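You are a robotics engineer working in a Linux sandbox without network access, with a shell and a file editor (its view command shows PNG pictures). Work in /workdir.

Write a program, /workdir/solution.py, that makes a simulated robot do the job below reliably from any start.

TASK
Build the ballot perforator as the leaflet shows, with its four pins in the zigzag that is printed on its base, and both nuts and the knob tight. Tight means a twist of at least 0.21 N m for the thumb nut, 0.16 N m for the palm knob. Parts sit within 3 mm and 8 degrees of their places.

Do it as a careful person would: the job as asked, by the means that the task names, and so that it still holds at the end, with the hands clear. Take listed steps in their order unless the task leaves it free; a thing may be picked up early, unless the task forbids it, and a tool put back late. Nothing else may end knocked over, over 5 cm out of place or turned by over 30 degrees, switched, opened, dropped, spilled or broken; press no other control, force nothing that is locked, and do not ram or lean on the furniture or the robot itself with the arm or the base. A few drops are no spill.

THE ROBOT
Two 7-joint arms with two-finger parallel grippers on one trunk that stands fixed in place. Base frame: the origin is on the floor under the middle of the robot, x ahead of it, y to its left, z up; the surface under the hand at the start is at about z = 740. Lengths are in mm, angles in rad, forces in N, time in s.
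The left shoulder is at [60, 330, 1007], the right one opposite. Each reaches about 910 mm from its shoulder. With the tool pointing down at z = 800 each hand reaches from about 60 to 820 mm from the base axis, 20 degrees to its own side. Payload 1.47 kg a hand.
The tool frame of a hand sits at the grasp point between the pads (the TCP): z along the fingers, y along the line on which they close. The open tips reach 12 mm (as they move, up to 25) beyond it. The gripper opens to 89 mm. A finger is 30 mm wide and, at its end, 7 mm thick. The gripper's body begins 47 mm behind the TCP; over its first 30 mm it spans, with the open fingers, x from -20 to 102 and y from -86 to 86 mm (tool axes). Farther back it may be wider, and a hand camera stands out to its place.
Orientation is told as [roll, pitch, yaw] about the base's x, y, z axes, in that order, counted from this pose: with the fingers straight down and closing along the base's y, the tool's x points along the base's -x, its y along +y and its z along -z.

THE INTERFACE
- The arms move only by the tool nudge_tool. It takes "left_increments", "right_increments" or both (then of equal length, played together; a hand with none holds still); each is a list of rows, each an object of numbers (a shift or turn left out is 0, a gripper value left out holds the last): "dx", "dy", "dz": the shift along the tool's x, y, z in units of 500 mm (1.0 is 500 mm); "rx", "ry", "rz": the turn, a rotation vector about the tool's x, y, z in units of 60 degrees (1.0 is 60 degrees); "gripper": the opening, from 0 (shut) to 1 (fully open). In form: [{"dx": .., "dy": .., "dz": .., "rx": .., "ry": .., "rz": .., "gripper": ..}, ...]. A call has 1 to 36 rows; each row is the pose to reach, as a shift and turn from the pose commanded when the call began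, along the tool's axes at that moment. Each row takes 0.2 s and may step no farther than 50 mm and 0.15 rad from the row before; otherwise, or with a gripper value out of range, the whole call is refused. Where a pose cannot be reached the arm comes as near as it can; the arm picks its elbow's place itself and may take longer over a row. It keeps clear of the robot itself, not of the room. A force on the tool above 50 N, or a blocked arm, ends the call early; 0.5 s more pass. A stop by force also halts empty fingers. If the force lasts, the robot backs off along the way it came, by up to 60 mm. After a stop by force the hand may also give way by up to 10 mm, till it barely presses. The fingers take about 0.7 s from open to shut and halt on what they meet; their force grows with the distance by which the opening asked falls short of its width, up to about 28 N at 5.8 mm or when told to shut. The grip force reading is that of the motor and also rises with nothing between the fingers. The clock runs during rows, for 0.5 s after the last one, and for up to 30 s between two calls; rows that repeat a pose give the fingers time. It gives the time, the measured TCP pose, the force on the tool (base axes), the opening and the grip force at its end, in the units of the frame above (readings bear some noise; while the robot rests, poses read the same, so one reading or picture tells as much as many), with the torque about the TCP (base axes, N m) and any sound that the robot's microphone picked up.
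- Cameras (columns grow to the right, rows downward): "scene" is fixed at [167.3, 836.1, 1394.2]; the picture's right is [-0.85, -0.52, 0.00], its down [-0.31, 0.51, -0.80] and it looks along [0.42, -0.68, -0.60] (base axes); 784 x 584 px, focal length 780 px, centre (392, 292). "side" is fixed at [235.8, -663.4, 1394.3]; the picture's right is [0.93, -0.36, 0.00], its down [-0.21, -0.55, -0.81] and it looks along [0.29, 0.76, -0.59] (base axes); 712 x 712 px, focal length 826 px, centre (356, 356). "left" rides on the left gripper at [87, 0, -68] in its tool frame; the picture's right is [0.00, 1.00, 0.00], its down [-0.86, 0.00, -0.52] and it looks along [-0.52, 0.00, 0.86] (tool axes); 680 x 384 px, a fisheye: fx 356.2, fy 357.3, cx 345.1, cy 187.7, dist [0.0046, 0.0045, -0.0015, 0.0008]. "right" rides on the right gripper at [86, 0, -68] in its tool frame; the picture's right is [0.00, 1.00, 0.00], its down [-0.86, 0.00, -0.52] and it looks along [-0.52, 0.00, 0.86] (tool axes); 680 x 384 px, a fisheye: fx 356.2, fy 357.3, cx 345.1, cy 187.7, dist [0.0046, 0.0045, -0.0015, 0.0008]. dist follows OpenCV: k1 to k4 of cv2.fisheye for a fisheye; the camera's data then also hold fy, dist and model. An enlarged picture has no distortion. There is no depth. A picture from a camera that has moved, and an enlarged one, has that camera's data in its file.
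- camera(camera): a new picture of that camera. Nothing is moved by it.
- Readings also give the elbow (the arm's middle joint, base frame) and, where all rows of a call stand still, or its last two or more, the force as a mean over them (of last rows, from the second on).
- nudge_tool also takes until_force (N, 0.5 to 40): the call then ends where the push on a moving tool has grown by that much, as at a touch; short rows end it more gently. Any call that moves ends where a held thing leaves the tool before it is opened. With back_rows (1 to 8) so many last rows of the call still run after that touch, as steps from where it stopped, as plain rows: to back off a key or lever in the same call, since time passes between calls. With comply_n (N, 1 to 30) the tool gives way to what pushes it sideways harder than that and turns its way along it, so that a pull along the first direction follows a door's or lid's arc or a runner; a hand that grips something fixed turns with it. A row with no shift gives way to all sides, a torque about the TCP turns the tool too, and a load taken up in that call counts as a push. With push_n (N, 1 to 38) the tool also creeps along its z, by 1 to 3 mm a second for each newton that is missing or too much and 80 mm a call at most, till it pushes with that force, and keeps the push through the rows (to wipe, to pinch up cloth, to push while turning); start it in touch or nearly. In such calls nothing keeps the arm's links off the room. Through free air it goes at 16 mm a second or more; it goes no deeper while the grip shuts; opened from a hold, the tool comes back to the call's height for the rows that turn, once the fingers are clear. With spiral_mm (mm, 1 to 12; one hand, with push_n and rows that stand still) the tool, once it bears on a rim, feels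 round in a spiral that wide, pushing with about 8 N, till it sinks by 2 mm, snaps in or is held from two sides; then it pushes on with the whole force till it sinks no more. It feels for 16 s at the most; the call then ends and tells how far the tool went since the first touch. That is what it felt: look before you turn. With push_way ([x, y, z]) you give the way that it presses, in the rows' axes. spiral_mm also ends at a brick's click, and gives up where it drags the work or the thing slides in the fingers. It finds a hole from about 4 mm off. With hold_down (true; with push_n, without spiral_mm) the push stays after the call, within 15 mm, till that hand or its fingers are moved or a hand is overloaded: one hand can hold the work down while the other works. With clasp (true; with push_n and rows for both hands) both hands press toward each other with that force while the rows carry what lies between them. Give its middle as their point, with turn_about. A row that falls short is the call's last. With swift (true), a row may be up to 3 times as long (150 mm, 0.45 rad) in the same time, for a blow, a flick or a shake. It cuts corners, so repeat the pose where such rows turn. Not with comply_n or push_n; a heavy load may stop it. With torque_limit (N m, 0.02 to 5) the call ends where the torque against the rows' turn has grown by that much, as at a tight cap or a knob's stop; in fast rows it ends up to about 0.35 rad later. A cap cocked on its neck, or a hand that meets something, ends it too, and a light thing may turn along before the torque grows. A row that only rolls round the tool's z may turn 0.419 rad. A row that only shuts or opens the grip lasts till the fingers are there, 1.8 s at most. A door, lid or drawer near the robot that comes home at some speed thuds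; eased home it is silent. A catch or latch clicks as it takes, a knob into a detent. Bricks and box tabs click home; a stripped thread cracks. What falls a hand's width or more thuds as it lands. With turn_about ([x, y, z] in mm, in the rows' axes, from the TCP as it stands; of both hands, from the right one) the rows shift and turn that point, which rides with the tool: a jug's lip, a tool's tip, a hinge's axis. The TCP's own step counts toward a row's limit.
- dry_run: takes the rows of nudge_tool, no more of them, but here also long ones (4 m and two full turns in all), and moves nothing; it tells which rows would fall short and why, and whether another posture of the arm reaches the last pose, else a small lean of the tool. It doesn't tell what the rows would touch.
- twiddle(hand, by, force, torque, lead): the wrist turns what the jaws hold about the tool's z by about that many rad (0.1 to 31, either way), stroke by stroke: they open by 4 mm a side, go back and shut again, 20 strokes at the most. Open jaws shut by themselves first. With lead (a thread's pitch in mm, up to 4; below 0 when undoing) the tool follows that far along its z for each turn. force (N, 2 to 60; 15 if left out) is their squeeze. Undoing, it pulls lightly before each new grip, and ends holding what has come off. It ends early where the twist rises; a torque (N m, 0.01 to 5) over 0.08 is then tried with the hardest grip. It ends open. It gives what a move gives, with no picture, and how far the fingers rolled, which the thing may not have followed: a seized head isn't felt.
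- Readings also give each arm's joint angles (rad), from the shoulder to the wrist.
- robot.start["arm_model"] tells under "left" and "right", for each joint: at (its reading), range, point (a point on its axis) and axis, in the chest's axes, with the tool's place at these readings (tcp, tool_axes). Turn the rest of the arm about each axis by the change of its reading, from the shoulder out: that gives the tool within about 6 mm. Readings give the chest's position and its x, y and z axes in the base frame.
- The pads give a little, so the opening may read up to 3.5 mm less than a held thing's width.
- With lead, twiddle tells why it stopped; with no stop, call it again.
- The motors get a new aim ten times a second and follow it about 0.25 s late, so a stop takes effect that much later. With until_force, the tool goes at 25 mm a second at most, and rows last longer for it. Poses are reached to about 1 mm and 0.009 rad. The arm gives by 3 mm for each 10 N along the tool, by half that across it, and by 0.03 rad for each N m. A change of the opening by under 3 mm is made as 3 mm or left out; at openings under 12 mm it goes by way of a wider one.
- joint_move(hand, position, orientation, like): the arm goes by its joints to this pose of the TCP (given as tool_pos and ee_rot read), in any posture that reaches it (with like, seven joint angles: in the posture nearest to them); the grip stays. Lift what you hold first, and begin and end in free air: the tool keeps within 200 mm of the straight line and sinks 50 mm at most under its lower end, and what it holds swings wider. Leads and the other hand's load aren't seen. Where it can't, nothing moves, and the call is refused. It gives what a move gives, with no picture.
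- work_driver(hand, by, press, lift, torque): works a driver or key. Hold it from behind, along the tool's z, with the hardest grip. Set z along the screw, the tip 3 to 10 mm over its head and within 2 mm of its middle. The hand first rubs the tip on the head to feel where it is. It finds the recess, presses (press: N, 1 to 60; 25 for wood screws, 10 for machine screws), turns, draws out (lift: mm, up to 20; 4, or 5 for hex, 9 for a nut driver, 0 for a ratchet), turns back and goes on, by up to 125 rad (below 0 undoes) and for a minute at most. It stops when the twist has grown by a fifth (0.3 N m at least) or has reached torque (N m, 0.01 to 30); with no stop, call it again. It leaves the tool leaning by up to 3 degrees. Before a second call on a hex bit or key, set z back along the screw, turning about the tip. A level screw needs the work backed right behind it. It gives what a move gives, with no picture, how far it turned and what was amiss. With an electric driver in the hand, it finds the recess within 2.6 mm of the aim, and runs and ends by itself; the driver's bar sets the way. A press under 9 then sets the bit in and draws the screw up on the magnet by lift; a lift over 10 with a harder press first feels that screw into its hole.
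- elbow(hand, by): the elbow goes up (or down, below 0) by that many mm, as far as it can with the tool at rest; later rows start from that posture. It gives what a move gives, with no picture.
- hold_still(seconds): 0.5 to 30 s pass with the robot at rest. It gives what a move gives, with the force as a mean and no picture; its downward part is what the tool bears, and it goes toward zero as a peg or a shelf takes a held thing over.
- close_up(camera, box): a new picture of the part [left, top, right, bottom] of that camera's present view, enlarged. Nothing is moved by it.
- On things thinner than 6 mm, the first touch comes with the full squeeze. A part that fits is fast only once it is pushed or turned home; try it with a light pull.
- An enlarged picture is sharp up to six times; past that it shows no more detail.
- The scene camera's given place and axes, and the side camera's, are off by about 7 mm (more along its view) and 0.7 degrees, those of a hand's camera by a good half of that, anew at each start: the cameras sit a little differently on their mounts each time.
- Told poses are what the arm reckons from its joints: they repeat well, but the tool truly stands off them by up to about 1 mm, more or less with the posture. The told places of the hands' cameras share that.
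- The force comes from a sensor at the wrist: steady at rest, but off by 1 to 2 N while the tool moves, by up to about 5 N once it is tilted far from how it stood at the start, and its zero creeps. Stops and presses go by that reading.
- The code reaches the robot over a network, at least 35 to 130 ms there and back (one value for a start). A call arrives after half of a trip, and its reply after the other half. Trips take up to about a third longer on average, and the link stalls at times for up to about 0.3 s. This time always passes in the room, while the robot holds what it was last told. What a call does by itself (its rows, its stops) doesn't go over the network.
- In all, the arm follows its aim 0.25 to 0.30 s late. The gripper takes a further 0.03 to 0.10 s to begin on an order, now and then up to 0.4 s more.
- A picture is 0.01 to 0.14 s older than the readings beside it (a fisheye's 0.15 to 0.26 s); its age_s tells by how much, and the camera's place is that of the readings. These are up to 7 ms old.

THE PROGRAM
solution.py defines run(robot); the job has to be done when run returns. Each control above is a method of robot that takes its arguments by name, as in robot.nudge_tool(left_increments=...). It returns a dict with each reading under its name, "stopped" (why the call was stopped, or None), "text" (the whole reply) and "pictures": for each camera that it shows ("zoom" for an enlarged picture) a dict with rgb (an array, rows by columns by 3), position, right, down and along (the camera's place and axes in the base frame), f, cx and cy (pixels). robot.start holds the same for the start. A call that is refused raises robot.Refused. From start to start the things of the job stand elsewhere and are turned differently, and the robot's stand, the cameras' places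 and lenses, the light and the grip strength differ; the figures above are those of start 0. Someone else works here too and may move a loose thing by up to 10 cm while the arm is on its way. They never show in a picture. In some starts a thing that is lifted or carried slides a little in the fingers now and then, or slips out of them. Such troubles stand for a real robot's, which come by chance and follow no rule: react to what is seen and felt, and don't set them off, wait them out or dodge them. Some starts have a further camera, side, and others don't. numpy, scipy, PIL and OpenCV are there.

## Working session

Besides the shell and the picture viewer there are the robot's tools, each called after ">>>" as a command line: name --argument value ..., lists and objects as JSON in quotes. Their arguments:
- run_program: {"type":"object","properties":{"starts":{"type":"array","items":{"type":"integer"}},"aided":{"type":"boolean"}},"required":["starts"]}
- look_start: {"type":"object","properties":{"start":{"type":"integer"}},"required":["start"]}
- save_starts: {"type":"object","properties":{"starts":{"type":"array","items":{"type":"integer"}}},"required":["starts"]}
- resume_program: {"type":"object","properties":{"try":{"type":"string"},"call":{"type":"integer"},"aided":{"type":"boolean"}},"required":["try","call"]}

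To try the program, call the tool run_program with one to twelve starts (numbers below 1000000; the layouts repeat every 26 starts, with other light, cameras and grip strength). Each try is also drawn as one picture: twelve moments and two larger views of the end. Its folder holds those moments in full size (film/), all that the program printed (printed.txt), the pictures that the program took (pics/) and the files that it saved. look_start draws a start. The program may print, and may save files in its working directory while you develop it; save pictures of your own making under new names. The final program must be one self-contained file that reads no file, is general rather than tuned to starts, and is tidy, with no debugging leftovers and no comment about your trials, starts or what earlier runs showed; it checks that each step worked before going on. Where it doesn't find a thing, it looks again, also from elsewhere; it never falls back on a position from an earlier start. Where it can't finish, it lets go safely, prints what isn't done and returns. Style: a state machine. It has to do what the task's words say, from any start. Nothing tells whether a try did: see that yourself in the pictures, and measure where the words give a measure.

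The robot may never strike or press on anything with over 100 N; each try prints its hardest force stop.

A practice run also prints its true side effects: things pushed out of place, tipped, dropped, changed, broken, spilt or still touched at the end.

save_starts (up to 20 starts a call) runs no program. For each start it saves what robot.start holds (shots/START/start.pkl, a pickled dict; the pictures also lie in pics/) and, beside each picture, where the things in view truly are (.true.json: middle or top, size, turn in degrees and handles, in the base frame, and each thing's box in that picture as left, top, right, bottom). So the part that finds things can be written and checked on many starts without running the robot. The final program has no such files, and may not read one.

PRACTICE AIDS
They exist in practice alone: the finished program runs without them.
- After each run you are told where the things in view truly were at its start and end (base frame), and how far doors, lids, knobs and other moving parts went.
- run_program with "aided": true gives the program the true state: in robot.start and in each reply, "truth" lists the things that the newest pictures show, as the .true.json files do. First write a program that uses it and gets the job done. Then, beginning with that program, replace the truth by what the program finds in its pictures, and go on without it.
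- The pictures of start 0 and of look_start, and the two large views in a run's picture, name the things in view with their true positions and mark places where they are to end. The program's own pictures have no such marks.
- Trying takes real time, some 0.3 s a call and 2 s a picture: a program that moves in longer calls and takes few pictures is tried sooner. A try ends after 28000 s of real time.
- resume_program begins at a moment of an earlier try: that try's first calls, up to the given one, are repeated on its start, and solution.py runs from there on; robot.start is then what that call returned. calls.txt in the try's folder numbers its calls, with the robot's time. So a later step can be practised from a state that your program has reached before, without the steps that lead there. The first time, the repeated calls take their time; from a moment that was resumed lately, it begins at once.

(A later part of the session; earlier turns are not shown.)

View /workdir/dev/ends062.png

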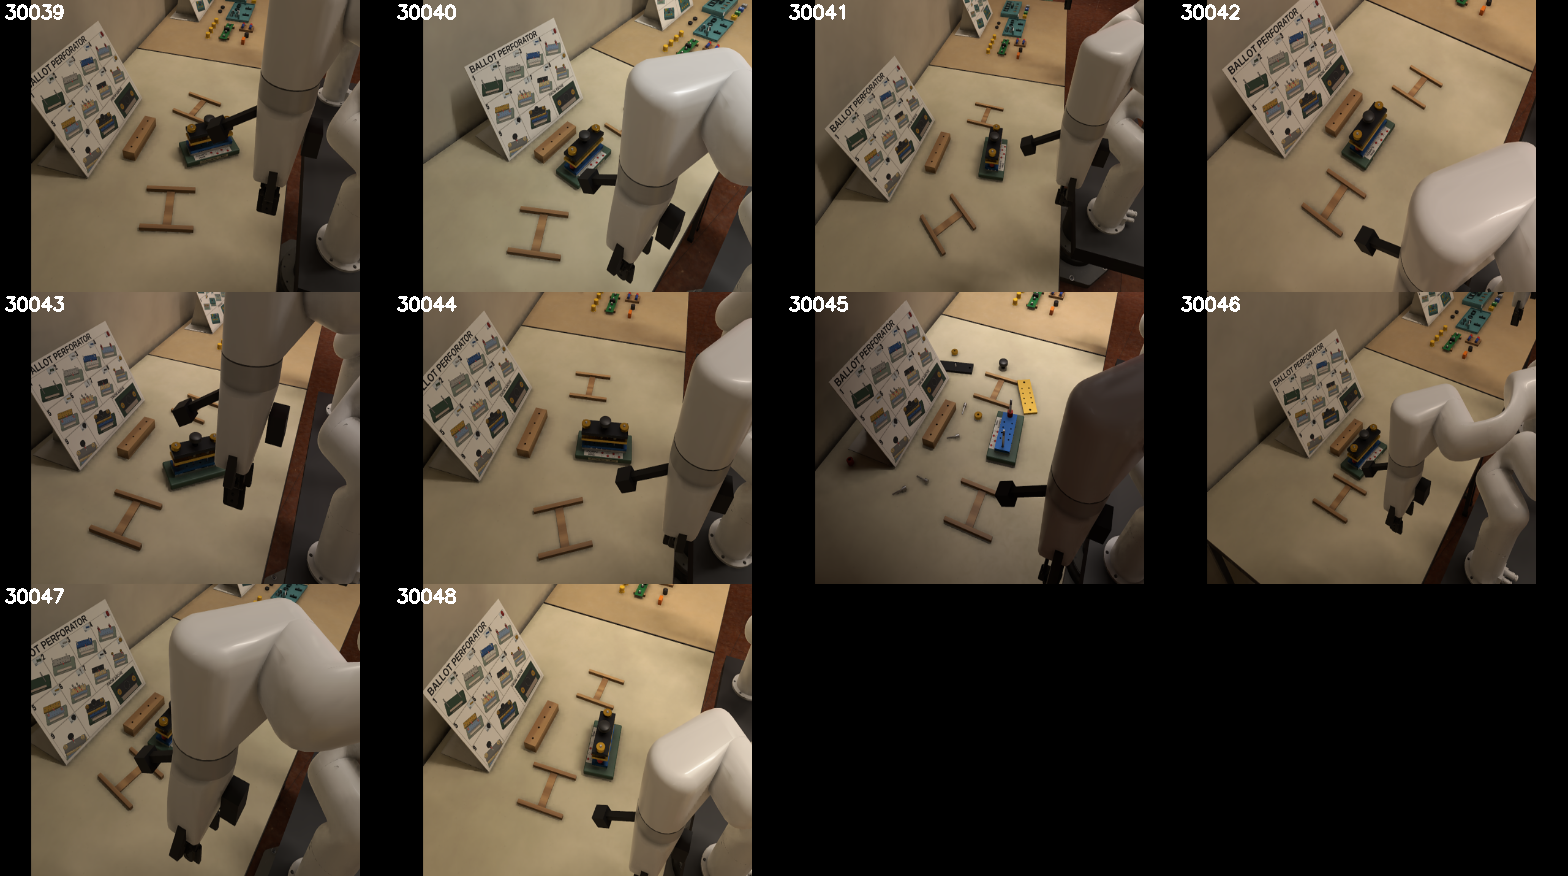

